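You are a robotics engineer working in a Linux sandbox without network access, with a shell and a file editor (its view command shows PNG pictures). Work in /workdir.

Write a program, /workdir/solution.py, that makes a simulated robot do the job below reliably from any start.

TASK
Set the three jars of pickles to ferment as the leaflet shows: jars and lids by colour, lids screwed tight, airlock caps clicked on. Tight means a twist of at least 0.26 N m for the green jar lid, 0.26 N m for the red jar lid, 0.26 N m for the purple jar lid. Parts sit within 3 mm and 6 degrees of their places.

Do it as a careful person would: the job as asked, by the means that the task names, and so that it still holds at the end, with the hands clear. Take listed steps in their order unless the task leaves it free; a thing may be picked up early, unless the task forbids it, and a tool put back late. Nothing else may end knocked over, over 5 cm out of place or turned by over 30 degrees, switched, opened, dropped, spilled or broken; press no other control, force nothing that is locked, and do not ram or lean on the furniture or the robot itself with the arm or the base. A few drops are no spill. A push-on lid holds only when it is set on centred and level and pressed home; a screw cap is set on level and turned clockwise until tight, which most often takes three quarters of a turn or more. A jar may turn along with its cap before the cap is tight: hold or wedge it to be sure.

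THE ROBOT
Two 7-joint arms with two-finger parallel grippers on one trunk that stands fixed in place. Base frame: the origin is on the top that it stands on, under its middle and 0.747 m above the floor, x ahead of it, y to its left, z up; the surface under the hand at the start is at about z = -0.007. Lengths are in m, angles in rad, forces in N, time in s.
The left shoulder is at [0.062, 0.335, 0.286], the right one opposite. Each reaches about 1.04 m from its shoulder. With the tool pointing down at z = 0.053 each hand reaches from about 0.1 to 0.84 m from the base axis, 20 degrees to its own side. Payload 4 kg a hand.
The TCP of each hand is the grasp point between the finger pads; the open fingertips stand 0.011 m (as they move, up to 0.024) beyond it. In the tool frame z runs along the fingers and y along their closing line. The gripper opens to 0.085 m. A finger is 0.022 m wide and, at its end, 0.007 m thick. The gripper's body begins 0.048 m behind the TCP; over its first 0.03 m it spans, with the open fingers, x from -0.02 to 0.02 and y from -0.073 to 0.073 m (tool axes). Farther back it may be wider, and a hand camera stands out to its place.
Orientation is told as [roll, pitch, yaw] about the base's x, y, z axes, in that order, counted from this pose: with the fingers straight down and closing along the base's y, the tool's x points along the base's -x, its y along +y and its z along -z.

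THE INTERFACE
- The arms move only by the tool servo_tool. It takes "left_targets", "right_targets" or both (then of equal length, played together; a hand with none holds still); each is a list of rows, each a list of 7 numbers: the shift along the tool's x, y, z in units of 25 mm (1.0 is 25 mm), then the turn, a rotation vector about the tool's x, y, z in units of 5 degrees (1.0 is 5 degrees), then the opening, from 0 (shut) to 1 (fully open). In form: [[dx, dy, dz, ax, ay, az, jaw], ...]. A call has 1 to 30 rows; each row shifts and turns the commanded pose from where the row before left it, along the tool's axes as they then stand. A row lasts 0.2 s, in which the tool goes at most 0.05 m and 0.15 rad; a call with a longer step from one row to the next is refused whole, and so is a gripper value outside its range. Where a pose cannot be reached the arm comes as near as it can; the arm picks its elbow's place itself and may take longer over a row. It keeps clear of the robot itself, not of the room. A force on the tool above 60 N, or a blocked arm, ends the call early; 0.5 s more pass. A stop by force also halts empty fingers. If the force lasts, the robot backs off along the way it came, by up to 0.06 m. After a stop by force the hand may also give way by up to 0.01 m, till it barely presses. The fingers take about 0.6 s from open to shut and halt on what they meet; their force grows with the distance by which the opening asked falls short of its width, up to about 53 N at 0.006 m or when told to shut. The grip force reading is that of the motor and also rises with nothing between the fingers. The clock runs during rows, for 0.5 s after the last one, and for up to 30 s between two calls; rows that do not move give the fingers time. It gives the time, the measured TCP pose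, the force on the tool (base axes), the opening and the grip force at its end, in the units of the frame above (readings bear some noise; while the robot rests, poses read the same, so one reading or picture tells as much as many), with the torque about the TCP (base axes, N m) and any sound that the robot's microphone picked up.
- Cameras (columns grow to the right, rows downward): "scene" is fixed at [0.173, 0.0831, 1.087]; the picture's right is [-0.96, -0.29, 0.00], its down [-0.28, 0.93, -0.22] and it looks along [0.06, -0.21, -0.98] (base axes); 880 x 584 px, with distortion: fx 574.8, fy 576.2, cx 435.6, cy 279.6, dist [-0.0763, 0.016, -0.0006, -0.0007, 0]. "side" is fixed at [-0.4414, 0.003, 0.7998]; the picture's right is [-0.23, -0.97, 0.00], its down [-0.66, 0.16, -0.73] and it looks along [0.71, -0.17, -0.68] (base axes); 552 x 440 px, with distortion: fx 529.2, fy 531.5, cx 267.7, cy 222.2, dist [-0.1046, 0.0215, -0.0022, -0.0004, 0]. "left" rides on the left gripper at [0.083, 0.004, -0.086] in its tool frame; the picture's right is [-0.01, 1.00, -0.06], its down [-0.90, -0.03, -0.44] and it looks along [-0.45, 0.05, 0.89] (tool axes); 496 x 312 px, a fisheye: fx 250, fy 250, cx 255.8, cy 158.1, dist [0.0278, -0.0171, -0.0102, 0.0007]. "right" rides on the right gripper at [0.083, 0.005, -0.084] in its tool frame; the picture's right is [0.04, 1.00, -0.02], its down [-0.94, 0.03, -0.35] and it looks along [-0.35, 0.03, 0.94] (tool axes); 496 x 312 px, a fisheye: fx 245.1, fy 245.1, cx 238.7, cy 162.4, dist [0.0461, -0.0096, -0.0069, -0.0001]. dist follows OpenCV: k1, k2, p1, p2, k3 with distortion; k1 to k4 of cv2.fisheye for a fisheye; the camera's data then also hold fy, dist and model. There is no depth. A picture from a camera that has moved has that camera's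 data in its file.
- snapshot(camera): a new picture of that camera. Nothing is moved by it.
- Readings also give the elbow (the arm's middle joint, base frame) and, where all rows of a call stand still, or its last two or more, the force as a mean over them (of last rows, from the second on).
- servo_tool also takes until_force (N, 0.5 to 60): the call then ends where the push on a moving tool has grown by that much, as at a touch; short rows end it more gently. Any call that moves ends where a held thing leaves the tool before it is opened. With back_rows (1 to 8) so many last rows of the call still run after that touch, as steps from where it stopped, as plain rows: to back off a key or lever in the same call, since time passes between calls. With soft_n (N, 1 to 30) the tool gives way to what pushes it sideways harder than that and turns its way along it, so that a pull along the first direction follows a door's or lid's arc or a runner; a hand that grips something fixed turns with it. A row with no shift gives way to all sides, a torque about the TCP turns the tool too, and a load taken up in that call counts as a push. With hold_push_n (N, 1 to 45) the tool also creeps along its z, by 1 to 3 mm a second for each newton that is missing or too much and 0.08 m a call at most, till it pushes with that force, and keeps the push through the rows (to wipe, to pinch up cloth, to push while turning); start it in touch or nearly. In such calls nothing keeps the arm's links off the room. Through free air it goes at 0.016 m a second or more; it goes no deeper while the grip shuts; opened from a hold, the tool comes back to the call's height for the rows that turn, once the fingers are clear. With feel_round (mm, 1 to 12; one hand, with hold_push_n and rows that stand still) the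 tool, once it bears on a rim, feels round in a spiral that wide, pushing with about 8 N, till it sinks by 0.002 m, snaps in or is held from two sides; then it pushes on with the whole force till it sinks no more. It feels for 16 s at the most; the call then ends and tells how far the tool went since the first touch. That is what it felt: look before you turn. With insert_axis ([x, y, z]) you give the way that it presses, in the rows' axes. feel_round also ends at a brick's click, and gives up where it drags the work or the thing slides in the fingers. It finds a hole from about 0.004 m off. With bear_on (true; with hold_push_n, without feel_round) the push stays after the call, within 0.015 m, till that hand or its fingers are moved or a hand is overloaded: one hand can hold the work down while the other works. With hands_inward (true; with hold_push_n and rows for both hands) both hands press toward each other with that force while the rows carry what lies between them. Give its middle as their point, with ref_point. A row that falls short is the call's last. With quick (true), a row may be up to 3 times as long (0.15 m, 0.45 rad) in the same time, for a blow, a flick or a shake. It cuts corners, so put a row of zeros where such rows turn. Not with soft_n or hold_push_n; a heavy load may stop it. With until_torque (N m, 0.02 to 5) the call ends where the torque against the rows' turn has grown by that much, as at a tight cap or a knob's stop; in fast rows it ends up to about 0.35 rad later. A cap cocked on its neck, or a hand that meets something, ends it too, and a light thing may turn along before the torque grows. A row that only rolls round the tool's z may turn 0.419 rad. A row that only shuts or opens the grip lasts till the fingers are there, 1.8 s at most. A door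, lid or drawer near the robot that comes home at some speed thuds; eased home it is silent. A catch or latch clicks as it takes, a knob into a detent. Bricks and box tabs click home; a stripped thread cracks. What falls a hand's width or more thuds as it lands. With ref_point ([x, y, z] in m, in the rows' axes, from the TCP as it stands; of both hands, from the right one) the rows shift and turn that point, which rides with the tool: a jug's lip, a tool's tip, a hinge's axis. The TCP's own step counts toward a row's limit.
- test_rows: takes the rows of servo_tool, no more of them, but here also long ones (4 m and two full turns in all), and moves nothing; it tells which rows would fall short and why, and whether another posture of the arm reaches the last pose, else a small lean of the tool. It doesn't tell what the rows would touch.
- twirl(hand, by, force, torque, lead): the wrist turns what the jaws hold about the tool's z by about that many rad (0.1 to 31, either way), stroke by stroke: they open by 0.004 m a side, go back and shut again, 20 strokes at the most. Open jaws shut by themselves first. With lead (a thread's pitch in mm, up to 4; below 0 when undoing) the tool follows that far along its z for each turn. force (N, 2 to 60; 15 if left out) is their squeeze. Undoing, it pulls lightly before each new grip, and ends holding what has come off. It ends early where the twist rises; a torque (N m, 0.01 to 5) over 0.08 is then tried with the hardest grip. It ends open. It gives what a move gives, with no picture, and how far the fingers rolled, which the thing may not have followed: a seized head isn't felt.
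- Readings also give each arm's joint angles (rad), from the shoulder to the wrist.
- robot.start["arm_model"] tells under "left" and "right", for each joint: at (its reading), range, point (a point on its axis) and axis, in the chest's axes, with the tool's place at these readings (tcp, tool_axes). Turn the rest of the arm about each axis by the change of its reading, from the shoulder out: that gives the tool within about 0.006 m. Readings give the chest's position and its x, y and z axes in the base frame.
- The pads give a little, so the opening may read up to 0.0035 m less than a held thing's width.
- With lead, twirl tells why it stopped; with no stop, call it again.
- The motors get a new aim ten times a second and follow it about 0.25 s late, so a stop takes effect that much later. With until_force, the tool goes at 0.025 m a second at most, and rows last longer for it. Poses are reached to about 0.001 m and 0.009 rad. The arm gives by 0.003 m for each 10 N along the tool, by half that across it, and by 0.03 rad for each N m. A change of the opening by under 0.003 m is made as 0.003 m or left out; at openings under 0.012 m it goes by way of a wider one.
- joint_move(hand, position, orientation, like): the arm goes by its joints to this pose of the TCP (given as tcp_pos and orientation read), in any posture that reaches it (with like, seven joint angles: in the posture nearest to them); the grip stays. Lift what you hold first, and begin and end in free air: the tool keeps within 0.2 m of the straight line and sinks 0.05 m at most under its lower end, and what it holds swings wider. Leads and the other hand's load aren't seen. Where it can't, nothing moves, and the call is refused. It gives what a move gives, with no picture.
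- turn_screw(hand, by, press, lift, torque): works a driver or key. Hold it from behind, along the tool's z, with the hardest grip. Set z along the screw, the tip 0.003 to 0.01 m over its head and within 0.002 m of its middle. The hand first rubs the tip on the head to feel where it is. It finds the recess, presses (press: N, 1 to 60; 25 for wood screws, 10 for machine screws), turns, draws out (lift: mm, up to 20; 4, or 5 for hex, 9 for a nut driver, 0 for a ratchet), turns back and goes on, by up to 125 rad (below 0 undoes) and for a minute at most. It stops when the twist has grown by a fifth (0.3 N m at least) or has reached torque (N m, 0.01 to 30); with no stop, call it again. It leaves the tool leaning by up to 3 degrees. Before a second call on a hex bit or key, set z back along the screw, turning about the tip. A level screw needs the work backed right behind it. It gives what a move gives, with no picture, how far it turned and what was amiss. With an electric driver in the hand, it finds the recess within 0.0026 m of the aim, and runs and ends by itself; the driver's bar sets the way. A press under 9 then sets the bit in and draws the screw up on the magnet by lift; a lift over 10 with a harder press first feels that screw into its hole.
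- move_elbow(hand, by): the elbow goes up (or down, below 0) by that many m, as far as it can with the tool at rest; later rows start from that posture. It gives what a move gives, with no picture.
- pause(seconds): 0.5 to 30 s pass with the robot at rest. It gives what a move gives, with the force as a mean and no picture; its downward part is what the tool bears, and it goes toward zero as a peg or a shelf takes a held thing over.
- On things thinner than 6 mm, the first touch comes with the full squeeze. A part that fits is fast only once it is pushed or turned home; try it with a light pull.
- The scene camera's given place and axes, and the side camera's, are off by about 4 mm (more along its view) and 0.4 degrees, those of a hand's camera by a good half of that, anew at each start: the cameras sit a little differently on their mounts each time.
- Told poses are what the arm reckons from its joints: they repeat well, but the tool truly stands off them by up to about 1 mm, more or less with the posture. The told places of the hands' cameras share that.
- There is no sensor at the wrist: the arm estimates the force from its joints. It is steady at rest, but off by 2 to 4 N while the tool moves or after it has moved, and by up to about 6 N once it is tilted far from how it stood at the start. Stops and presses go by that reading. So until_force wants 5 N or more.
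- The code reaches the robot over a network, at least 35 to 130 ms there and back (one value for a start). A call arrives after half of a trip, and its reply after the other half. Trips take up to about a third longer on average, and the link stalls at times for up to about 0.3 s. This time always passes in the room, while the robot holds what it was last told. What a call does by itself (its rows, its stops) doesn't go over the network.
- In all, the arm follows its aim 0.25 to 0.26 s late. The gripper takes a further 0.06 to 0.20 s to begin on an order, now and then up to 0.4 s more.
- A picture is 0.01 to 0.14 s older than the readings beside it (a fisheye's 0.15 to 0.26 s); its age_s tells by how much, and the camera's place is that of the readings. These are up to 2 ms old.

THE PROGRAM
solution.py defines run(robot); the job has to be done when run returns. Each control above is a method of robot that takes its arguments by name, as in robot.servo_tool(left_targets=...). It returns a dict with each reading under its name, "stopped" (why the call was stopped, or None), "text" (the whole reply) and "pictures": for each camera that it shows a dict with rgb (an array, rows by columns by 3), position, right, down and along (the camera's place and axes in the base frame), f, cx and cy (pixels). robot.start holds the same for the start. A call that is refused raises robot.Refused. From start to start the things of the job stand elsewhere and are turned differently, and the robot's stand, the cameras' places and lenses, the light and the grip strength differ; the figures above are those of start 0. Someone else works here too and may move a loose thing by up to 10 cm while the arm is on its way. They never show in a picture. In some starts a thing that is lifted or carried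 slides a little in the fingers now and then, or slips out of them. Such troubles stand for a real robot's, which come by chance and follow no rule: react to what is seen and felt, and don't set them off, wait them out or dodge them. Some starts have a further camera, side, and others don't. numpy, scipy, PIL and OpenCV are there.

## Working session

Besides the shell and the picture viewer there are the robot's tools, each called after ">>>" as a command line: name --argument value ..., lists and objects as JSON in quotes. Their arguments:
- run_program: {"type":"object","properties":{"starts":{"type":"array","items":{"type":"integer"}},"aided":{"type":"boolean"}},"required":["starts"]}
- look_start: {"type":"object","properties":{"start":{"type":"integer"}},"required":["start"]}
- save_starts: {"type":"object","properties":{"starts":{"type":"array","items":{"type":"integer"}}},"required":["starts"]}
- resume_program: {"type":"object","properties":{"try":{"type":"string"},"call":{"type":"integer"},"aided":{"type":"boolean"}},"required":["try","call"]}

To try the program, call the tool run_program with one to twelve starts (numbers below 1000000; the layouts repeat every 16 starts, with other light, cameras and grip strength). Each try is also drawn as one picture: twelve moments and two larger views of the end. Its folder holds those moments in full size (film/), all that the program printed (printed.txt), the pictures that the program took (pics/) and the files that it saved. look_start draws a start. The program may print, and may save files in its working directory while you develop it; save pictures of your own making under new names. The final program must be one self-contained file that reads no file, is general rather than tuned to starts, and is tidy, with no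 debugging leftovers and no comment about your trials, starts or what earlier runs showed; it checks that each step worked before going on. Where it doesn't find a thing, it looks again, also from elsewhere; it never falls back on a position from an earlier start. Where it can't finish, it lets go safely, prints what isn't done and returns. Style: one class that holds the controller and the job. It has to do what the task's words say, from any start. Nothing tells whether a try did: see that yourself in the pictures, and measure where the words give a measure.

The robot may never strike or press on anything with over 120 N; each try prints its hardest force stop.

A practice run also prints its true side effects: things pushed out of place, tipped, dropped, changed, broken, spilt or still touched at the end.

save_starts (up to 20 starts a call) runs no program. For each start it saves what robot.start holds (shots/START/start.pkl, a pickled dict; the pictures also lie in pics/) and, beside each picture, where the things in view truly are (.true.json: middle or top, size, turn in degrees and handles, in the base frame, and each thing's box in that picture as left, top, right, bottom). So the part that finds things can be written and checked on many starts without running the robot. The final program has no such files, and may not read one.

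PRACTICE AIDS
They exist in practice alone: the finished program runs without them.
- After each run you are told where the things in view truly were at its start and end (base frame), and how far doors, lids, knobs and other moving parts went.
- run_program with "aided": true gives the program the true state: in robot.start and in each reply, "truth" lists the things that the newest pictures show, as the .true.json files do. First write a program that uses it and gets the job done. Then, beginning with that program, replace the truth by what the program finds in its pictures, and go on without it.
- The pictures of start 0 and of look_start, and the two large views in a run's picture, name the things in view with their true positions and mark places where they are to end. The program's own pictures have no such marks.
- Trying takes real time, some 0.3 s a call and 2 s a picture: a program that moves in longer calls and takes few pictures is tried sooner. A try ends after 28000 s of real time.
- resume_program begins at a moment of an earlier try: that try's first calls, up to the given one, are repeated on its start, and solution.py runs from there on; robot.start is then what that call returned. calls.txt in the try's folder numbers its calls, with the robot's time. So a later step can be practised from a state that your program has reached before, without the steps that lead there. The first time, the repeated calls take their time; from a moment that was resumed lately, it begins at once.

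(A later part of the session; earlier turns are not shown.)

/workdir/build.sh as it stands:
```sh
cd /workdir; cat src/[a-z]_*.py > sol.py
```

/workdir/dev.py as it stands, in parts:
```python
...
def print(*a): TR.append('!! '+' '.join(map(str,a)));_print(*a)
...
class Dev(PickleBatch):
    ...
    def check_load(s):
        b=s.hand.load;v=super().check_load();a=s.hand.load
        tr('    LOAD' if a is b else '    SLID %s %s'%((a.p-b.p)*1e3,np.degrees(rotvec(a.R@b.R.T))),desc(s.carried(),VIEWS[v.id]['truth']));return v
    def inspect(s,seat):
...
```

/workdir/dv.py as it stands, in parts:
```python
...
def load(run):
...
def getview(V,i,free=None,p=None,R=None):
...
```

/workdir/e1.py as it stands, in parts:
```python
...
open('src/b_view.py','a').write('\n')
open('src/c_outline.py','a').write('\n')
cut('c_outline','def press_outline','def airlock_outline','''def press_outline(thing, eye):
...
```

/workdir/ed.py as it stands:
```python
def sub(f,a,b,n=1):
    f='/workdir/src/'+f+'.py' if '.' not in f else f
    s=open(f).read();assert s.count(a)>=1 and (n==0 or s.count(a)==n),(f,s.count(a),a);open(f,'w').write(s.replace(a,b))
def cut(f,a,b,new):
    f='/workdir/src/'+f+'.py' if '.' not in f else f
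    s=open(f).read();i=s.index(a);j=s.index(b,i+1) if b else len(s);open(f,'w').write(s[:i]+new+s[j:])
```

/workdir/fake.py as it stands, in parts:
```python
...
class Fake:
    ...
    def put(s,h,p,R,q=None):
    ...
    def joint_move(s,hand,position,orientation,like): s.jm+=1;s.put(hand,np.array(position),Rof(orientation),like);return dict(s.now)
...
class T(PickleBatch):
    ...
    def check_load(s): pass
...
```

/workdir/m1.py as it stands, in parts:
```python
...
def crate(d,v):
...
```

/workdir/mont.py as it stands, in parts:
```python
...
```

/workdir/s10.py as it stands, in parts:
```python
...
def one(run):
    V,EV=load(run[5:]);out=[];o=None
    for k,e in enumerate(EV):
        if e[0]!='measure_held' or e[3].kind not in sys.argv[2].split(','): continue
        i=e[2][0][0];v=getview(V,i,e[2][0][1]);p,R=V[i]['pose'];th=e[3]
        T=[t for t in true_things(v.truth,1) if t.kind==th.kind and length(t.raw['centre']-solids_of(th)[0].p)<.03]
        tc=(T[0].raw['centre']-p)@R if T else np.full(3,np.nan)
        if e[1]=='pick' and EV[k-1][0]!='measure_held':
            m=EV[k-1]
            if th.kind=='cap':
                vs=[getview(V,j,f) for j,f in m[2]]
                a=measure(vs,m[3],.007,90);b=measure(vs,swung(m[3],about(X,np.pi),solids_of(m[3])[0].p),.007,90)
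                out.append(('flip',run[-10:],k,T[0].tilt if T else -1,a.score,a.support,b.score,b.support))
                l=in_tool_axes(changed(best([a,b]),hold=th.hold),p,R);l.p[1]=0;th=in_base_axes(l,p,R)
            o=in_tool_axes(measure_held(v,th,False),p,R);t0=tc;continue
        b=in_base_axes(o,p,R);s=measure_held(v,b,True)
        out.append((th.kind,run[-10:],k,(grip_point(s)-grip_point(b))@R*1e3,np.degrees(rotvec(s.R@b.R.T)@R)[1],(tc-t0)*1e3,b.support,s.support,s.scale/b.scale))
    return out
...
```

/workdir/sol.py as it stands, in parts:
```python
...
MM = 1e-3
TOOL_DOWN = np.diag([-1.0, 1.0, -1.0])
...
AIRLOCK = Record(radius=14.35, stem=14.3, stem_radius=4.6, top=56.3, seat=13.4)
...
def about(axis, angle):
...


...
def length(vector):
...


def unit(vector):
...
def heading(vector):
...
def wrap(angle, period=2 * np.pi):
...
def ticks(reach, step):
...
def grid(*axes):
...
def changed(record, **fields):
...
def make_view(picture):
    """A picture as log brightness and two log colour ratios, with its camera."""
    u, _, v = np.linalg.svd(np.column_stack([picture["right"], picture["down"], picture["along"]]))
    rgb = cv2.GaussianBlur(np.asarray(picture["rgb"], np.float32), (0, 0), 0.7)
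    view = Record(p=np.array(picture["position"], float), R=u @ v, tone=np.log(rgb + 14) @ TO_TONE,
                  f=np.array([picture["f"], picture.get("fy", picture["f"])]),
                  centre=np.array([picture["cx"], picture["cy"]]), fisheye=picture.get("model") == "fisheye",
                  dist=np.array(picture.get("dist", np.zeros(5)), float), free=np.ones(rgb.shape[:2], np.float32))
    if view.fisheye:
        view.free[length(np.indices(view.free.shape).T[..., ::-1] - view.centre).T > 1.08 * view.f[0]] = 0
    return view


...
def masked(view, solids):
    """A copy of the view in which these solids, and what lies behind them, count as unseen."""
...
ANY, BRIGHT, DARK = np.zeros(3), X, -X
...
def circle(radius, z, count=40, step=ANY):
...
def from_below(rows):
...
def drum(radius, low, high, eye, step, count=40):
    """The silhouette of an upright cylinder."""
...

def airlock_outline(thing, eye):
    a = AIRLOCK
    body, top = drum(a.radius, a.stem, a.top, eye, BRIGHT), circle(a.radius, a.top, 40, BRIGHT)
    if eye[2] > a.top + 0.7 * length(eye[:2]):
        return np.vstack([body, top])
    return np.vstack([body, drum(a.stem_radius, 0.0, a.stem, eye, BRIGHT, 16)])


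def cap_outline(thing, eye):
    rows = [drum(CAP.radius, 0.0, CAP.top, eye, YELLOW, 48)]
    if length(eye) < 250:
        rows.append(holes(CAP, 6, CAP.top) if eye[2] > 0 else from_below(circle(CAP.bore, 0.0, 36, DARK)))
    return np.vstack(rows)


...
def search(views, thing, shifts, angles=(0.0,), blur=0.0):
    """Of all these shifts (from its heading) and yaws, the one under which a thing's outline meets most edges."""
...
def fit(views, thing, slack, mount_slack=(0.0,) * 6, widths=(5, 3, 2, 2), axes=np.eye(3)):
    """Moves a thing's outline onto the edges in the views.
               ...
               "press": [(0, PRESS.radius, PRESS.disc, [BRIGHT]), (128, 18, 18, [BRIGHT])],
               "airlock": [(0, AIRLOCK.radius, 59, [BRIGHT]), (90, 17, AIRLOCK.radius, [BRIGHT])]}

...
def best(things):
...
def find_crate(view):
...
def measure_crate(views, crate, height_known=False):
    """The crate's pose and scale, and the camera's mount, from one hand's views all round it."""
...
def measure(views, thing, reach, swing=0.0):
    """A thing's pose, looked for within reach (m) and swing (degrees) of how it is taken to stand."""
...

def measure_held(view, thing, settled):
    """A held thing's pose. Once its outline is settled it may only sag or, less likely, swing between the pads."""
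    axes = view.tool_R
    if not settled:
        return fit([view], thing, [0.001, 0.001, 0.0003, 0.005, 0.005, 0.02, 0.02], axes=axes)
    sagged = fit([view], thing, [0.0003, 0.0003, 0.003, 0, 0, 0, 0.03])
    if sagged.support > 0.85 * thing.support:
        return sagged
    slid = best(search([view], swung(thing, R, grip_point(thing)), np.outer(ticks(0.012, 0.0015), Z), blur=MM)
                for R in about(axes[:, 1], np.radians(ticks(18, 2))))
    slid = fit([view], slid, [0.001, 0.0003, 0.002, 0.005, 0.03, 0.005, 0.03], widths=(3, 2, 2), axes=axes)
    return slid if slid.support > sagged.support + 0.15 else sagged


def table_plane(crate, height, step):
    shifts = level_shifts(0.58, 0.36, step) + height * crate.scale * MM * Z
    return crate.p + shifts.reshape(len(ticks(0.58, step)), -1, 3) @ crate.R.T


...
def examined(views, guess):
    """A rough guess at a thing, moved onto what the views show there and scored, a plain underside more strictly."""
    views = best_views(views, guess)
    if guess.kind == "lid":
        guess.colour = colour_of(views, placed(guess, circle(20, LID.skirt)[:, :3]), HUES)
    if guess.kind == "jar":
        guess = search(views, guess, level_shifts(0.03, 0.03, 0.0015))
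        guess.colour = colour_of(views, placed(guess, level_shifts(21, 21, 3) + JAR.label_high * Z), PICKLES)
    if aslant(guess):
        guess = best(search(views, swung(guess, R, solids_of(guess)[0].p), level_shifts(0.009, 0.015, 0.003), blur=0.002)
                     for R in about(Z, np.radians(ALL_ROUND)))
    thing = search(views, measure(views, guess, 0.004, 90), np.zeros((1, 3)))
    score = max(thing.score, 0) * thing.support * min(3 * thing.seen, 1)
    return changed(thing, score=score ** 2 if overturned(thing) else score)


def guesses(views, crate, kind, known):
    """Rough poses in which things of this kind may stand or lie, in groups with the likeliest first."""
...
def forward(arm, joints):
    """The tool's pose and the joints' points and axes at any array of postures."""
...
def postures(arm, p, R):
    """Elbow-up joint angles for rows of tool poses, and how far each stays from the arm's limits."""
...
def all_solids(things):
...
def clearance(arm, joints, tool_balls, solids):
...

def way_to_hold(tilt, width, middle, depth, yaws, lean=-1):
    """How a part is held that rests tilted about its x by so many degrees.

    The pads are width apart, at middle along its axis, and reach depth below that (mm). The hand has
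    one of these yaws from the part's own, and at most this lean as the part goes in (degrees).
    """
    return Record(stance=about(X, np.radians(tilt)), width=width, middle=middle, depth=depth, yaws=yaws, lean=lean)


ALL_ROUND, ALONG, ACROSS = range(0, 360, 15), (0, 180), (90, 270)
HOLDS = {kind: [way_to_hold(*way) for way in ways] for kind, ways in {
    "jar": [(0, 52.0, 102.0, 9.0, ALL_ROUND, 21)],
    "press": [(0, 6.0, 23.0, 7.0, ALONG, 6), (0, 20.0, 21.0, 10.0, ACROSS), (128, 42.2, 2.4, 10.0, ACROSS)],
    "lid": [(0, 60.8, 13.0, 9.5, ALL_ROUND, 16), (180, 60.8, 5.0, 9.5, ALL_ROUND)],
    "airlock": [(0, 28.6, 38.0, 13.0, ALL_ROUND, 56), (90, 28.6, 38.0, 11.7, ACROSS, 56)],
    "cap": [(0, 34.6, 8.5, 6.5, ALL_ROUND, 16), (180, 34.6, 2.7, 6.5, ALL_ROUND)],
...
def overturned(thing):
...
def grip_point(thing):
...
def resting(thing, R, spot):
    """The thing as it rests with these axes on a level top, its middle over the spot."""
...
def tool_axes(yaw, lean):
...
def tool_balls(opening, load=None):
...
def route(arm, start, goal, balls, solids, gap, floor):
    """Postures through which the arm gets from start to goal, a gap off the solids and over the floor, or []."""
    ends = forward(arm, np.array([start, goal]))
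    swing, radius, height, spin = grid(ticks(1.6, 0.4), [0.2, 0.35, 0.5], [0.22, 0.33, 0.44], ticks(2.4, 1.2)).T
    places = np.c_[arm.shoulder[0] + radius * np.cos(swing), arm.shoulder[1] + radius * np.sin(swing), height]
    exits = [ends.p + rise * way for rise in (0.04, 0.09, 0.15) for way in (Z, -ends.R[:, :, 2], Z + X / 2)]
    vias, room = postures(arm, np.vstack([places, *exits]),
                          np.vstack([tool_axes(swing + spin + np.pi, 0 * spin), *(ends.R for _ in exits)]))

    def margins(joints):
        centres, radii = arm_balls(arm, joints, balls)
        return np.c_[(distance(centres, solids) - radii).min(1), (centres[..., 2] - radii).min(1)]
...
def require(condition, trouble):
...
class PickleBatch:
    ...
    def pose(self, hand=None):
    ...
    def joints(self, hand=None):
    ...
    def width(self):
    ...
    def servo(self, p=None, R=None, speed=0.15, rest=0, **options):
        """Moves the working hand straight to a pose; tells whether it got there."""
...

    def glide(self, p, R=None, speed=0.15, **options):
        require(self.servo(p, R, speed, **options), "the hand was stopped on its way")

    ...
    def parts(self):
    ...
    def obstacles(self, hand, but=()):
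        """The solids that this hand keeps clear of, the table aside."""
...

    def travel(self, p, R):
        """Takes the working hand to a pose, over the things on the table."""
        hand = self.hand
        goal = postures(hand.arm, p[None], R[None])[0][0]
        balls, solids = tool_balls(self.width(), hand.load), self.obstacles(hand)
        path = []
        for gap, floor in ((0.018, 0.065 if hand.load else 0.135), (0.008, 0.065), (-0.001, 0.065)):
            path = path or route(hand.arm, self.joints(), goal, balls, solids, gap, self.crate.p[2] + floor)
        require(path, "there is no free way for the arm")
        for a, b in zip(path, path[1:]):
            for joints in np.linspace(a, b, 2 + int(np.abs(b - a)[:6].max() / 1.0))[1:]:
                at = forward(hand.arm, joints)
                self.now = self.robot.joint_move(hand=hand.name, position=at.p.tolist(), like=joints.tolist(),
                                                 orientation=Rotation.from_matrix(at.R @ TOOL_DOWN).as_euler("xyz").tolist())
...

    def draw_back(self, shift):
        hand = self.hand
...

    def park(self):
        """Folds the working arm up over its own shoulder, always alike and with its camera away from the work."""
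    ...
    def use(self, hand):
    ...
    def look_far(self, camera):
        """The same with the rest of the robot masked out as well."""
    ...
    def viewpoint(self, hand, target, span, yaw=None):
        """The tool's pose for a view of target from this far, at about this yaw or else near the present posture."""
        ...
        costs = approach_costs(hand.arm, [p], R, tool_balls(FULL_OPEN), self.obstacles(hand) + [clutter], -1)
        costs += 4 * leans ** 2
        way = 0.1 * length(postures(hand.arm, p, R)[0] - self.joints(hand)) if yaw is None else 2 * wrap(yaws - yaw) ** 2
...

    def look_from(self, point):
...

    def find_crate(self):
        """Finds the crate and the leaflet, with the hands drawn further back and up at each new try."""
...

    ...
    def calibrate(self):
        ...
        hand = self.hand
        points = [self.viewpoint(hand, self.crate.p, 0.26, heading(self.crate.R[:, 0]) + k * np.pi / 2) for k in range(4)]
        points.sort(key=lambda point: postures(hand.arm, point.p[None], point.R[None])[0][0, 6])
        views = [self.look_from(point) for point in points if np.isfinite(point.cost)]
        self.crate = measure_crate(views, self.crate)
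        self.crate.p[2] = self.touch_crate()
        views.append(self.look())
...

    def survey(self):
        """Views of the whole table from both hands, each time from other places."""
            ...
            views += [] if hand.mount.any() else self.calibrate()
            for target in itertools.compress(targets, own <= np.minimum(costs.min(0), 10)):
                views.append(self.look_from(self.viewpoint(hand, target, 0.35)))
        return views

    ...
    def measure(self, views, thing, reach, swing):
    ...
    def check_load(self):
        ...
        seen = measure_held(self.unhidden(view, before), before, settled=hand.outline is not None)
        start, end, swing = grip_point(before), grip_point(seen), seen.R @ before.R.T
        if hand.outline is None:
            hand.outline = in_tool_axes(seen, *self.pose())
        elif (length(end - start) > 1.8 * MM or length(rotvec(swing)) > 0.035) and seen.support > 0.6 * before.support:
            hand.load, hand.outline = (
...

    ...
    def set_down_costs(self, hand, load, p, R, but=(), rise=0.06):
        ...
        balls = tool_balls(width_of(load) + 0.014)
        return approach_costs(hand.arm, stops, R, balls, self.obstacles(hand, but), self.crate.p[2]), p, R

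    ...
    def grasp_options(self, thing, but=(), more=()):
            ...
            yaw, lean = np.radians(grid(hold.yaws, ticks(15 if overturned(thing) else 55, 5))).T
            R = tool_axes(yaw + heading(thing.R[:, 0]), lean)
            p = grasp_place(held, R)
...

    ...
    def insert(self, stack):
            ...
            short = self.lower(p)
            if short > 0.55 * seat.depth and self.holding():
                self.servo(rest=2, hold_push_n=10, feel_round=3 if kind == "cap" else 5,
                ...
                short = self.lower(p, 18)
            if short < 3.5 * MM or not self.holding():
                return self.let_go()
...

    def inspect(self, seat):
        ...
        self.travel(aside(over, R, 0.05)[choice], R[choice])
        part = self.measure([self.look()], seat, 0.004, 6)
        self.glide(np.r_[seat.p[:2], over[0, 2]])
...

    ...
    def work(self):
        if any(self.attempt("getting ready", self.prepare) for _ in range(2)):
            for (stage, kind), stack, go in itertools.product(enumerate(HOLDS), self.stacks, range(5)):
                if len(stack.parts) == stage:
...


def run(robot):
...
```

View /workdir/v/a.jpg

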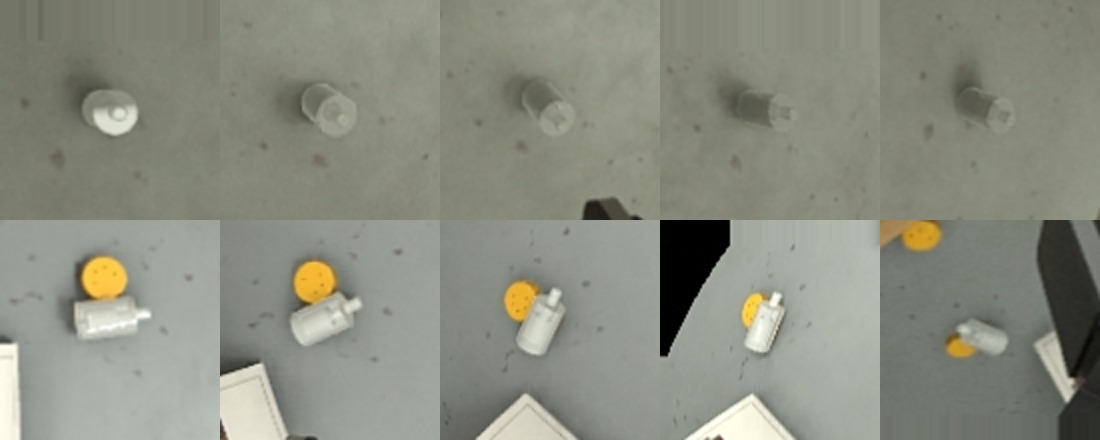

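```bash
cd /workdir && cat > e3.py <<'EOF'
from ed import *
cut('d_find','def measure_held','def table_plane','''def measure_held(view, thing, settled):
    """A held thing's pose. Once settled it may only slide: plumb, or along the fingers where it is seen from above."""
    if not settled:
        return fit([view], thing, [0.001, 0.001, 0.0003, 0.005, 0.005, 0.02, 0.02], axes=view.tool_R)
    axes = view.tool_R if abs(unit(grip_point(thing) - view.p)[2]) > 0.9 else np.eye(3)
    slid = best(search([view], changed(thing, p=thing.p + slide * axes[:, 2]), np.zeros((1, 3)), blur=MM)
                for slide in ticks(0.012, 0.0015))
    near, far = (fit([view], one, [0.0003, 0.0003, 0.003, 0, 0, 0, 0.03], axes=axes) for one in (thing, slid))
    return far if far.support > near.support + 0.15 else near


''')
sub('g_job','''        start, end, swing = grip_point(before), grip_point(seen), seen.R @ before.R.T
''','')
cut('g_job','        elif (length(end - start)','        return view','''        elif length(seen.p - before.p) > 1.8 * MM and seen.support > 0.72 * before.support:
            for held in (hand.load, hand.outline):
                held.p = held.p + (seen.p - before.p) @ view.tool_R
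''')
sub('dev.py','b=s.hand.load;v=super().check_load();a=s.hand.load','b=changed(s.hand.load);v=super().check_load();a=s.hand.load')
sub('dev.py',"if a is b else","if a.p is b.p else")
cut('c_outline','def airlock_outline','def cap_outline','''def airlock_outline(thing, eye):
    a, steep = AIRLOCK, 0.7 * length(eye[:2])
    body, stem = drum(a.radius, a.stem, a.top, eye, BRIGHT), drum(a.stem_radius, 0.0, a.stem, eye, BRIGHT, 16)
    if eye[2] < -steep:
        return np.vstack([drum(a.radius, a.stem, a.top, eye, ANY), from_below(circle(a.radius, a.stem, 40, BRIGHT))])
    return np.vstack([body, circle(a.radius, a.top, 40, BRIGHT) if eye[2] > a.top + steep else stem])


''')
sub('f_plan','yaws, lean=-1):','yaws, lean=-1, roll=0):')
sub('f_plan','''    one of these yaws from the part's own, and at most this lean as the part goes in (degrees).
    """
    return Record(stance=about(X, np.radians(tilt)), width=width, middle=middle, depth=depth, yaws=yaws, lean=lean)''','''    one of these yaws from the part's own, at most this lean as the part goes in, and this roll about it.
    """
    return Record(stance=about(X, np.radians(tilt)), width=width, middle=middle, depth=depth, yaws=yaws, lean=lean,
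                  roll=np.radians(roll))''')
sub('f_plan','(90, 28.6, 38.0, 11.7, ACROSS, 56)],','''(90, 28.6, 38.0, 11.7, ACROSS, 56),
                (90, 28.6, 38.0, 6.5, ACROSS, -1, -14), (90, 28.6, 38.0, 6.5, ACROSS, -1, 14),
                (180, 28.6, 22.0, 12.0, ALL_ROUND)],''')
sub('g_job','R = tool_axes(yaw + heading(thing.R[:, 0]), lean)','R = about(thing.R[:, 2], hold.roll) @ tool_axes(yaw + heading(thing.R[:, 0]), lean)')
sub('d_find','''(90, 17, AIRLOCK.radius, [BRIGHT])]}''','''(90, 17, AIRLOCK.radius, [BRIGHT]),
                           (180, AIRLOCK.radius, AIRLOCK.top - AIRLOCK.stem, [BRIGHT])]}''')
sub('g_job','seat, 0.004, 6)','seat, 0.004, 90 if seat.kind == "cap" else 6)')
sub('g_job','self.obstacles(hand, but), self.crate.p[2]), p, R','self.obstacles(hand, but), self.crate.p[2] - 0.01), p, R')
sub('g_job','short > 0.55 * seat.depth','short > 0.45 * seat.depth')
sub('g_job','if short < 3.5 * MM or not','if short < 0.45 * seat.depth or not')
sub('g_job','''            for (stage, kind), stack, go in itertools.product(enumerate(HOLDS), self.stacks, range(5)):''','''            for _, (stage, kind), stack, go in itertools.product(range(2), enumerate(HOLDS), self.stacks, range(5)):''')
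EOF
python3 e3.py; sh build.sh; export OMP_NUM_THREADS=1 OPENBLAS_NUM_THREADS=1
sed -i "s/            m=EV\[k-1\]/            m=EV[k-1-(th.kind=='cap' and run>'runs\/013')]/; s/        b=in_base_axes(o,p,R);s=/        if V[i]['cam']!=cam or not np.isfinite(tc).all() and 0: continue\n        b=in_base_axes(o,p,R);s=/; s/t0=tc;continue/t0=tc;cam=V[i]['cam'];continue/" s10.py
python3 s10.py '01[124]*' cap,jar,press,lid,airlock | awk '{print}' | cut -c1-120 | grep -v "11_start33\|start58 2[1-4]"
cat > s15.py <<'EOF'
from fake import *
V,EV=load('014_start58');e=[e for e in EV if e[0]=='detect'][-3]
st=pickle.load(open(f'shots/10/start.pkl','rb'));r=Fake(st);j=T(r);j.out=[]
j.crate,j.leaflet=e[2],e[3]
for j.hand in j.hands: j.draw_back(-.04*j.crate.R[:,1])
for j.hand in j.hands: j.park()
j.stacks=e[4];print(len(j.parts()))
p,R=V[203]['pose'];r.put('right',np.array([.3651,-.1761,.2014]),R);j.now=dict(r.now);j.hand.aim=j.pose()
print(j.joints())
_r=sol.route
def rt(arm,a,b,balls,solids,gap,floor):
    x=_r(arm,a,b,balls,solids,gap,floor)
    if not x: print('fail',a,b,gap,clearance(arm,np.array([a,b]),balls,solids))
    return x
sol.route=rt
j.survey()
EOF
python3 s15.py 2>&1 | tail
```

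```text
upright
81
[[0.77 0.8  0.4  0.49 0.15]
 [0.91 0.88 0.48 0.49 0.23]
 [0.98 0.94 0.66 0.62 0.32]
 [1.   1.   0.82 0.82 0.55]]
('12_start33', 116, -1) [0.97 0.91 0.74 0.66]
('12_start33', 125, -1) [0.94 0.9  0.77 0.67]
('12_start41', 145, 180) [0.59 0.59 0.98 0.83]
('12_start41', 162, 180) [0.57 0.49 0.97 0.77]
('12_start41', 179, 180) [0.56 0.39 0.93 0.66]
('12_start41', 196, 180) [0.56 0.4  0.91 0.69]
('12_start43', 154, 180) [0.57 0.51 0.99 0.8 ]
('12_start43', 171, 180) [0.56 0.4  0.95 0.77]
('12_start43', 188, 180) [0.57 0.49 0.95 0.67]
('12_start43', 205, 180) [0.58 0.6  0.98 0.79]
('14_start54', 173, 180) [0.92 0.64 0.58 0.46]
('14_start58', 203, 180) [0.93 0.68 0.57 0.49]
cap 353 [[-0.1, -0.0, 0.0], [-0.4, 0.0, 0.4], [-1.0, 0.0, 0.9]] support [0.44 0.62 0.82]
     12_start35 125 [-0.   0.3 -1.3] 0.0 true [-0.  -0.2 -0.2] [0.84 0.8  1.01]
jar 250 [[-0.1, 0.0, 0.1], [-0.4, -0.0, 0.4], [-0.9, 0.0, 1.3]] support [0.33 0.58 0.85]
     11_start29 108 [-0.5  0.1 -1.5] 0.0 true [-0.1 -0.2 -0.4] [0.37 0.36 1.01]
     11_start37 67 [0.1 0.5 3.5] 0.0 true [-0.3 -0.   3.8] [0.92 0.8  1.  ]
     11_start37 69 [0.1 0.2 3.2] 0.0 true [-0.5 -0.5  3.5] [0.92 0.82 0.99]
     11_start42 67 [ 0.1 -0.   3.8] 0.0 true [1.  0.6 2.9] [0.91 0.93 1.01]
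     11_start42 69 [ 0.1 -0.1  3.5] 0.0 true [0.6 0.7 3.5] [0.91 0.91 1.  ]
     12_start41 10 [ 0.  -0.1  1.3] 0.0 true [-0.3 -0.4 -0.3] [0.79 0.97 1.  ]
press 298 [[-0.1, 0.0, 0.2], [-0.3, 0.0, 0.4], [-0.9, -0.0, 2.7]] support [0.29 0.58 0.7 ]
     11_start31 136 [ 0.   0.2 -0.4] 0.0 true [ 0.7  2.6 -0.7] [0.88 0.68 1.01]
     12_start32 37 [0.1 0.2 3.5] 0.0 true [-0.6 -0.3  3.8] [0.9 0.9 1. ]
     12_start32 39 [0.1 0.2 3.5] 0.0 true [-0.5 -0.2  3.2] [0.9  0.84 1.  ]
     14_start57 76 [ 2.3 -0.  -0.9] 0.0 true [nan nan nan] [0.48 0.56 1.  ]
     14_start58 71 [ 0.  -0.2 -1.4] 0.0 true [nan nan nan] [0.75 0.4  0.95]
     14_start58 72 [1.7 0.1 0.7] 0.0 true [nan nan nan] [0.75 0.29 0.98]
     14_start58 89 [ 1.5 -0.1  5.5] 0.0 true [nan nan nan] [0.85 0.77 1.  ]
lid 241 [[-0.1, -0.0, 0.0], [-0.3, 0.0, 0.4], [-0.8, 0.1, 0.7]] support [0.77 0.87 0.97]
     14_start56 123 [ 0.   0.2 -7.1] 0.0 true [-1.   0.4 -7.8] [0.95 0.93 1.  ]
     14_start58 127 [-0.   0.5 -2.7] 0.0 true [-0.5 -0.1 -0.2] [0.53 0.95 1.01]
     14_start58 128 [-0.8  0.3 -0.6] 0.0 true [-2.1 -1.3 -0.4] [0.53 0.77 1.02]
airlock 250 [[-0.5, -0.0, 0.4], [-0.3, 0.0, 0.3], [-1.0, 0.1, 3.9]] support [0.16 0.47 0.94]
     11_start31 166 [0.  0.1 0.4] 0.0 true [ 1.1 -1.1  1.5] [1.   1.   1.01]
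     11_start36 134 [-0.2  0.   1.5] 0.0 true [-0.2  0.4  0.2] [0.89 0.78 1.  ]
     11_start36 136 [-0.2  0.1  1.6] 0.0 true [0.5 0.2 0.6] [0.89 0.96 1.  ]
     11_start38 123 [-0.2  0.  -1.9] 0.0 true [ 0.3 -0.5 -0.1] [0.96 0.55 0.92]
     11_start38 132 [-0.1 -0.2  0.2] 0.0 true [-0.3 -2.4 -0.4] [0.82 0.88 0.99]
     12_start32 102 [ 0.  -0.1  1.7] 0.0 true [0.2 0.8 1.5] [0.98 1.   1.01]
     12_start35 105 [-0.2 -0.1 -1.8] 0.0 true [-0.1 -0.  -0.6] [0.98 0.63 0.92]
     12_start46 91 [-0.2  0.1 -2.2] 0.0 true [ 0.1  0.2 -1.4] [0.98 0.65 0.93]
     12_start46 100 [-0.   0.1 -0.7] 0.0 true [ 1.3 -1.6 -1. ] [1.   0.94 0.99]
     14_start56 171 [-0.1 -0.   2.6] 0.0 true [-1.2 -0.2  3.3] [0.8  0.83 0.99]
     14_start56 173 [-0.3  0.2  2.3] 0.0 true [-0.6 -0.5  3. ] [0.8  0.94 0.99]
     14_start56 174 [-0.4  0.1  2. ] 0.0 true [-2.2  0.1  5.1] [0.8  0.84 0.98]
     14_start56 176 [-0.6 -0.   2. ] 0.0 true [-2.6 -0.5  4.3] [0.8  0.85 0.98]
     14_start56 177 [-0.4 -0.1  2. ] 0.0 true [-1.9 -0.7  5. ] [0.8  0.83 0.99]
     14_start56 179 [-0.6 -0.1  1.9] 0.0 true [-2.4  0.2  5.6] [0.8  0.85 0.98]
     14_start56 180 [ 0.1 -0.   1.6] 0.0 true [-3.1 -0.3  5.1] [0.8  0.82 0.97]
     14_start56 188 [0.7 0.1 4. ] 0.0 true [ 1.8 -0.2  3.1] [0.92 0.84 1.02]
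     14_start56 190 [0.4 0.  4.2] 0.0 true [ 2.1 -0.5  2.9] [0.92 0.84 1.01]
     14_start56 191 [0.5 0.1 4.3] 0.0 true [ 1.7 -0.4  2.9] [0.92 0.85 1.02]
     14_start56 193 [0.3 0.1 3.9] 0.0 true [ 1.8 -0.4  2.7] [0.92 0.84 1.01]
     14_start56 194 [0.5 0.3 4.2] 0.0 true [ 2.1 -0.5  2.4] [0.92 0.84 1.02]
     14_start56 196 [ 0.1 -0.1  4.9] 0.0 true [ 1.6 -0.5  2.6] [0.92 0.9  1.01]
     14_start57 152 [ 0.1  0.1 -1.7] 0.0 true [-0.4 -0.3 -0.4] [0.71 0.17 0.97]
     14_start58 147 [0.  0.2 1.3] 0.0 true [ 0.4 -0.5  1.6] [1.   0.98 1.  ]
     14_start58 163 [-0.1  0.1  1.6] 0.0 true [2.  0.2 2.8] [0.95 0.63 0.94]
     14_start58 165 [0.4 0.3 3.5] 0.0 true [1.7 0.6 3.4] [0.95 0.77 1.01]
13
[ 0.465  0.213 -0.     1.992 -0.003  0.939 -1.514]
```

```bash
cd /workdir && export OMP_NUM_THREADS=1 OPENBLAS_NUM_THREADS=1; python3 - <<'EOF'
s=open('s15.py').read().replace('j.survey()','''for k in range(6):
    j.use(j.hands[1]);r.put('right',np.array([.3651,-.1761,.2014]),R);j.now=dict(r.now);j.hand.aim=j.pose()
    try: j.survey()
    except RuntimeError as e: print(k,e)''')
open('s15.py','w').write(s)
EOF
python3 s15.py 2>&1 | tail -20 & python3 - <<'EOF'
from dv import *;import sol
V,EV=load('014_start56');D=[e for e in EV if e[0]=='detect']
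for e in D[3:6]+D[-3:]:
    views=[getview(V,i,None,p,R) for i,p,R in e[1]];c=e[2]
    views=[masked(v,all_solids([e[3]]+e[4][0].parts)) for v in views]
    G=guesses(views,c,'airlock',[])
    k=[i for i,g in enumerate(G[2]) if length(g.p[:2]-[.48,-.554])<.012]
    X_=[examined(views,g) for g in G[2][:15]]
    print(len(views),k,[(round(x.score,2),round(x.support,2),x.p) for i,x in enumerate(X_) if i in k],sorted([round(float(x.score),2) for i,x in enumerate(X_) if i not in k])[-3:])
EOF
wait
```

```text
13
[ 0.465  0.213 -0.     1.992 -0.003  0.939 -1.514]
fail [ 0.449  0.241 -0.     2.122 -0.     0.779  0.336] [ 2.153 -0.062  0.     2.122 -0.     1.082  0.465] 0.018 [0.024 0.017]
fail [ 0.449  0.241 -0.     2.122 -0.     0.779  0.336] [ 2.153 -0.062  0.     2.122 -0.     1.082  0.465] 0.008 [0.024 0.017]
fail [ 2.153 -0.062  0.     2.122 -0.     1.082  0.465] [ 1.044 -0.069  0.     2.128 -0.     1.083  0.527] 0.018 [0.017 0.071]
fail [ 2.153 -0.062  0.     2.122 -0.     1.082  0.465] [ 1.044 -0.069  0.     2.128 -0.     1.083  0.527] 0.008 [0.017 0.071]
15 [1] [(np.float64(0.16), np.float64(0.75), array([ 0.478, -0.552,  0.044]))] [0.01, 0.01, 0.04]
30 [0] [(np.float64(0.17), np.float64(0.76), array([ 0.478, -0.551,  0.045]))] [0.02, 0.02, 0.03]
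15 [0] [(np.float64(0.22), np.float64(0.76), array([ 0.479, -0.554,  0.044]))] [0.02, 0.03, 0.03]
30 [0] [(np.float64(0.23), np.float64(0.8), array([ 0.479, -0.554,  0.044]))] [0.02, 0.03, 0.05]
15 [0] [(np.float64(0.13), np.float64(0.7), array([ 0.479, -0.553,  0.044]))] [0.01, 0.02, 0.05]
30 [0] [(np.float64(0.17), np.float64(0.73), array([ 0.479, -0.554,  0.044]))] [0.01, 0.03, 0.03]
```

```bash
cd /workdir && export OMP_NUM_THREADS=1 OPENBLAS_NUM_THREADS=1; cat > e4.py <<'EOF'
from ed import *
cut('g_job','    def travel(self','    def draw_back','''    def way_to(self, p, R):
        """The postures that take the working hand to a pose, over the things on the table, or []."""
        hand, path = self.hand, []
        goal = postures(hand.arm, p[None], R[None])[0][0]
        balls, solids = tool_balls(self.width(), hand.load), self.obstacles(hand)
        for gap, floor in ((0.018, 0.065 if hand.load else 0.135), (0.008, 0.065), (-0.001, 0.065)):
            path = path or route(hand.arm, self.joints(), goal, balls, solids, gap, self.crate.p[2] + floor)
        return path

    def travel(self, p, R):
        hand, path = self.hand, self.way_to(p, R)
        require(path, "there is no free way for the arm")
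        for a, b in zip(path, path[1:]):
            for joints in np.linspace(a, b, 2 + int(np.abs(b - a)[:6].max()))[1:]:
                at = forward(hand.arm, joints)
                angles = Rotation.from_matrix(at.R @ TOOL_DOWN).as_euler("xyz")
                self.now = self.robot.joint_move(hand=hand.name, position=at.p.tolist(), orientation=angles.tolist(),
                                                 like=joints.tolist())
                hand.aim = self.pose() if self.now["stopped"] else (at.p, at.R)
                require(not self.now["stopped"], self.now["stopped"])

''')
sub('g_job','''        require(self.servo(p, R, speed, **options), "the hand was stopped on its way")''','''        require(self.servo(p, R, speed), self.now["stopped"] or "the hand did not get there")''')
sub('g_job','def glide(self, p, R=None, speed=0.15, **options)','def glide(self, p, R=None, speed=0.15)')
cut('g_job','        costs += 4 * leans ** 2','    def find_crate(self)','''        joints = postures(hand.arm, p, R)[0]
        costs += 4 * leans ** 2 + 2 * np.maximum(abs(joints[:, 0]) - 1.6, 0)
        way = 0.1 * length(joints - self.joints(hand)) if yaw is None else 2 * wrap(yaws - yaw) ** 2
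        choice = (costs + way).argmin()
        return Record(cost=costs[choice], p=p[choice], R=R[choice], spin=joints[choice, 6])

    def views_from(self, points):
        """Views from those of these viewpoints that the working hand can get to."""
        views = []
        for point in points:
            if np.isfinite(point.cost) and self.way_to(point.p, point.R):
                self.travel(point.p, point.R)
                views.append(self.look_far(self.hand.name))
        return views

''')
cut('g_job','        points = [self.viewpoint(hand, self.crate.p','        self.crate = measure_crate(views, self.crate)\n','''        yaws = heading(self.crate.R[:, 0]) + np.radians(ALONG + ACROSS)
        points = [self.viewpoint(hand, self.crate.p, 0.26, yaw) for yaw in yaws]
        views = self.views_from(sorted(points, key=lambda point: point.spin))
        require(views, "the crate can't be seen from near")
''')
sub('g_job','''            for target in itertools.compress(targets, own <= np.minimum(costs.min(0), 10)):
                views.append(self.look_from(self.viewpoint(hand, target, 0.35)))
''','''            views += self.views_from(self.viewpoint(hand, target, 0.35)
                                     for target in itertools.compress(targets, own <= np.minimum(costs.min(0), 10)))
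''')
sub('f_plan','grid(ticks(1.6, 0.4)','grid(ticks(2.0, 0.4)')
sub('d_find','score ** 2 if overturned(thing) else score','score ** 2 if overturned(thing) and thing.kind != "airlock" else score')
sub('d_find','a plain underside more strictly','an opaque underside more strictly')
EOF
python3 e4.py; sh build.sh; cat > s16.py <<'EOF'
from dv import *;import sol
from multiprocessing import Pool
def one(run):
    V,EV=load(run[5:]);e=[e for e in EV if e[0]=='detect'][0];views=[getview(V,i,None,p,R) for i,p,R in e[1]];s=run[5:]
    for k,m in enumerate(EV):
        if m[0]=='measure' and m[3].kind=='airlock' and m[1]=='pick' and m[4][-1]==0 and m[3].R[2,2]>.9 and m[5].support>.5:
            t=m[5];f=resting(t,about(X,np.pi),np.r_[t.p[:2],e[2].p[2]]);vs=[getview(V,j,fr) for j,fr in m[2]]
            a,b=measure(vs,t,.007,0),measure(vs,f,.007,0)
            s+=' | far %.2f %.2f near %.2f/%.2f %.2f/%.2f'%(examined(views,t).score,examined(views,f).score,a.score,a.support,b.score,b.support)
    return s
cv2.setNumThreads(1)
for s in Pool(2).imap(one,sorted(glob.glob('runs/01[24]*'))): print(s)
EOF
python3 s16.py
```

```text
012_start29 | far 0.80 0.16 near 0.95/0.94 0.46/0.46 | far 0.85 0.17 near 0.96/0.96 0.45/0.44 | far 0.79 0.17 near 0.91/0.82 0.50/0.40
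012_start32 | far 0.91 0.28 near 0.91/0.95 0.39/0.30 | far 0.76 0.19 near 0.93/0.91 0.43/0.31 | far 0.88 0.18 near 0.93/0.93 0.42/0.31
012_start33 | far 0.49 0.09 near 0.85/0.94 0.45/0.40 | far 0.83 0.34 near 0.89/0.97 0.43/0.43 | far 0.81 0.20 near 0.87/0.98 0.49/0.55
012_start34 | far 0.39 0.11 near 0.83/0.94 0.37/0.32 | far 0.67 0.14 near 0.96/0.94 0.41/0.30 | far 0.50 0.12 near 0.96/0.97 0.41/0.31
012_start35 | far 0.77 0.23 near 0.93/0.93 0.46/0.39 | far 0.70 0.20 near 0.93/0.94 0.46/0.43 | far 0.86 0.29 near 0.87/0.95 0.41/0.37
012_start39 | far 0.60 0.09 near 0.78/0.80 0.33/0.32 | far 0.58 0.08 near 0.77/0.78 0.40/0.43 | far 0.64 0.11 near 0.89/0.86 0.51/0.45
012_start41 | far 0.72 0.20 near 0.93/0.94 0.41/0.32 | far 0.82 0.17 near 0.90/0.98 0.48/0.53 | far 0.89 0.31 near 0.92/0.95 0.64/0.36
012_start43 | far 0.91 0.13 near 0.86/0.92 0.50/0.44 | far 0.80 0.22 near 0.97/0.98 0.44/0.56 | far 0.75 0.17 near 0.95/0.94 0.43/0.38
012_start44 | far 0.86 0.31 near 0.92/0.92 0.38/0.38 | far 0.86 0.21 near 0.97/0.94 0.43/0.26 | far 0.81 0.19 near 0.96/0.94 0.41/0.26
012_start45 | far 0.78 0.15 near 0.95/0.95 0.49/0.43 | far 0.84 0.18 near 0.96/0.95 0.50/0.37 | far 0.83 0.19 near 0.92/0.76 0.53/0.43
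012_start46 | far 0.76 0.14 near 0.82/0.89 0.30/0.43 | far 0.76 0.22 near 0.83/0.90 0.40/0.37 | far 0.76 0.21 near 0.96/0.97 0.39/0.33
012_start47 | far 0.88 0.23 near 0.95/0.98 0.47/0.39 | far 0.70 0.21 near 0.93/0.95 0.42/0.32 | far 0.66 0.16 near 0.84/0.93 0.48/0.55
014_start54
014_start56
014_start57
014_start58
```

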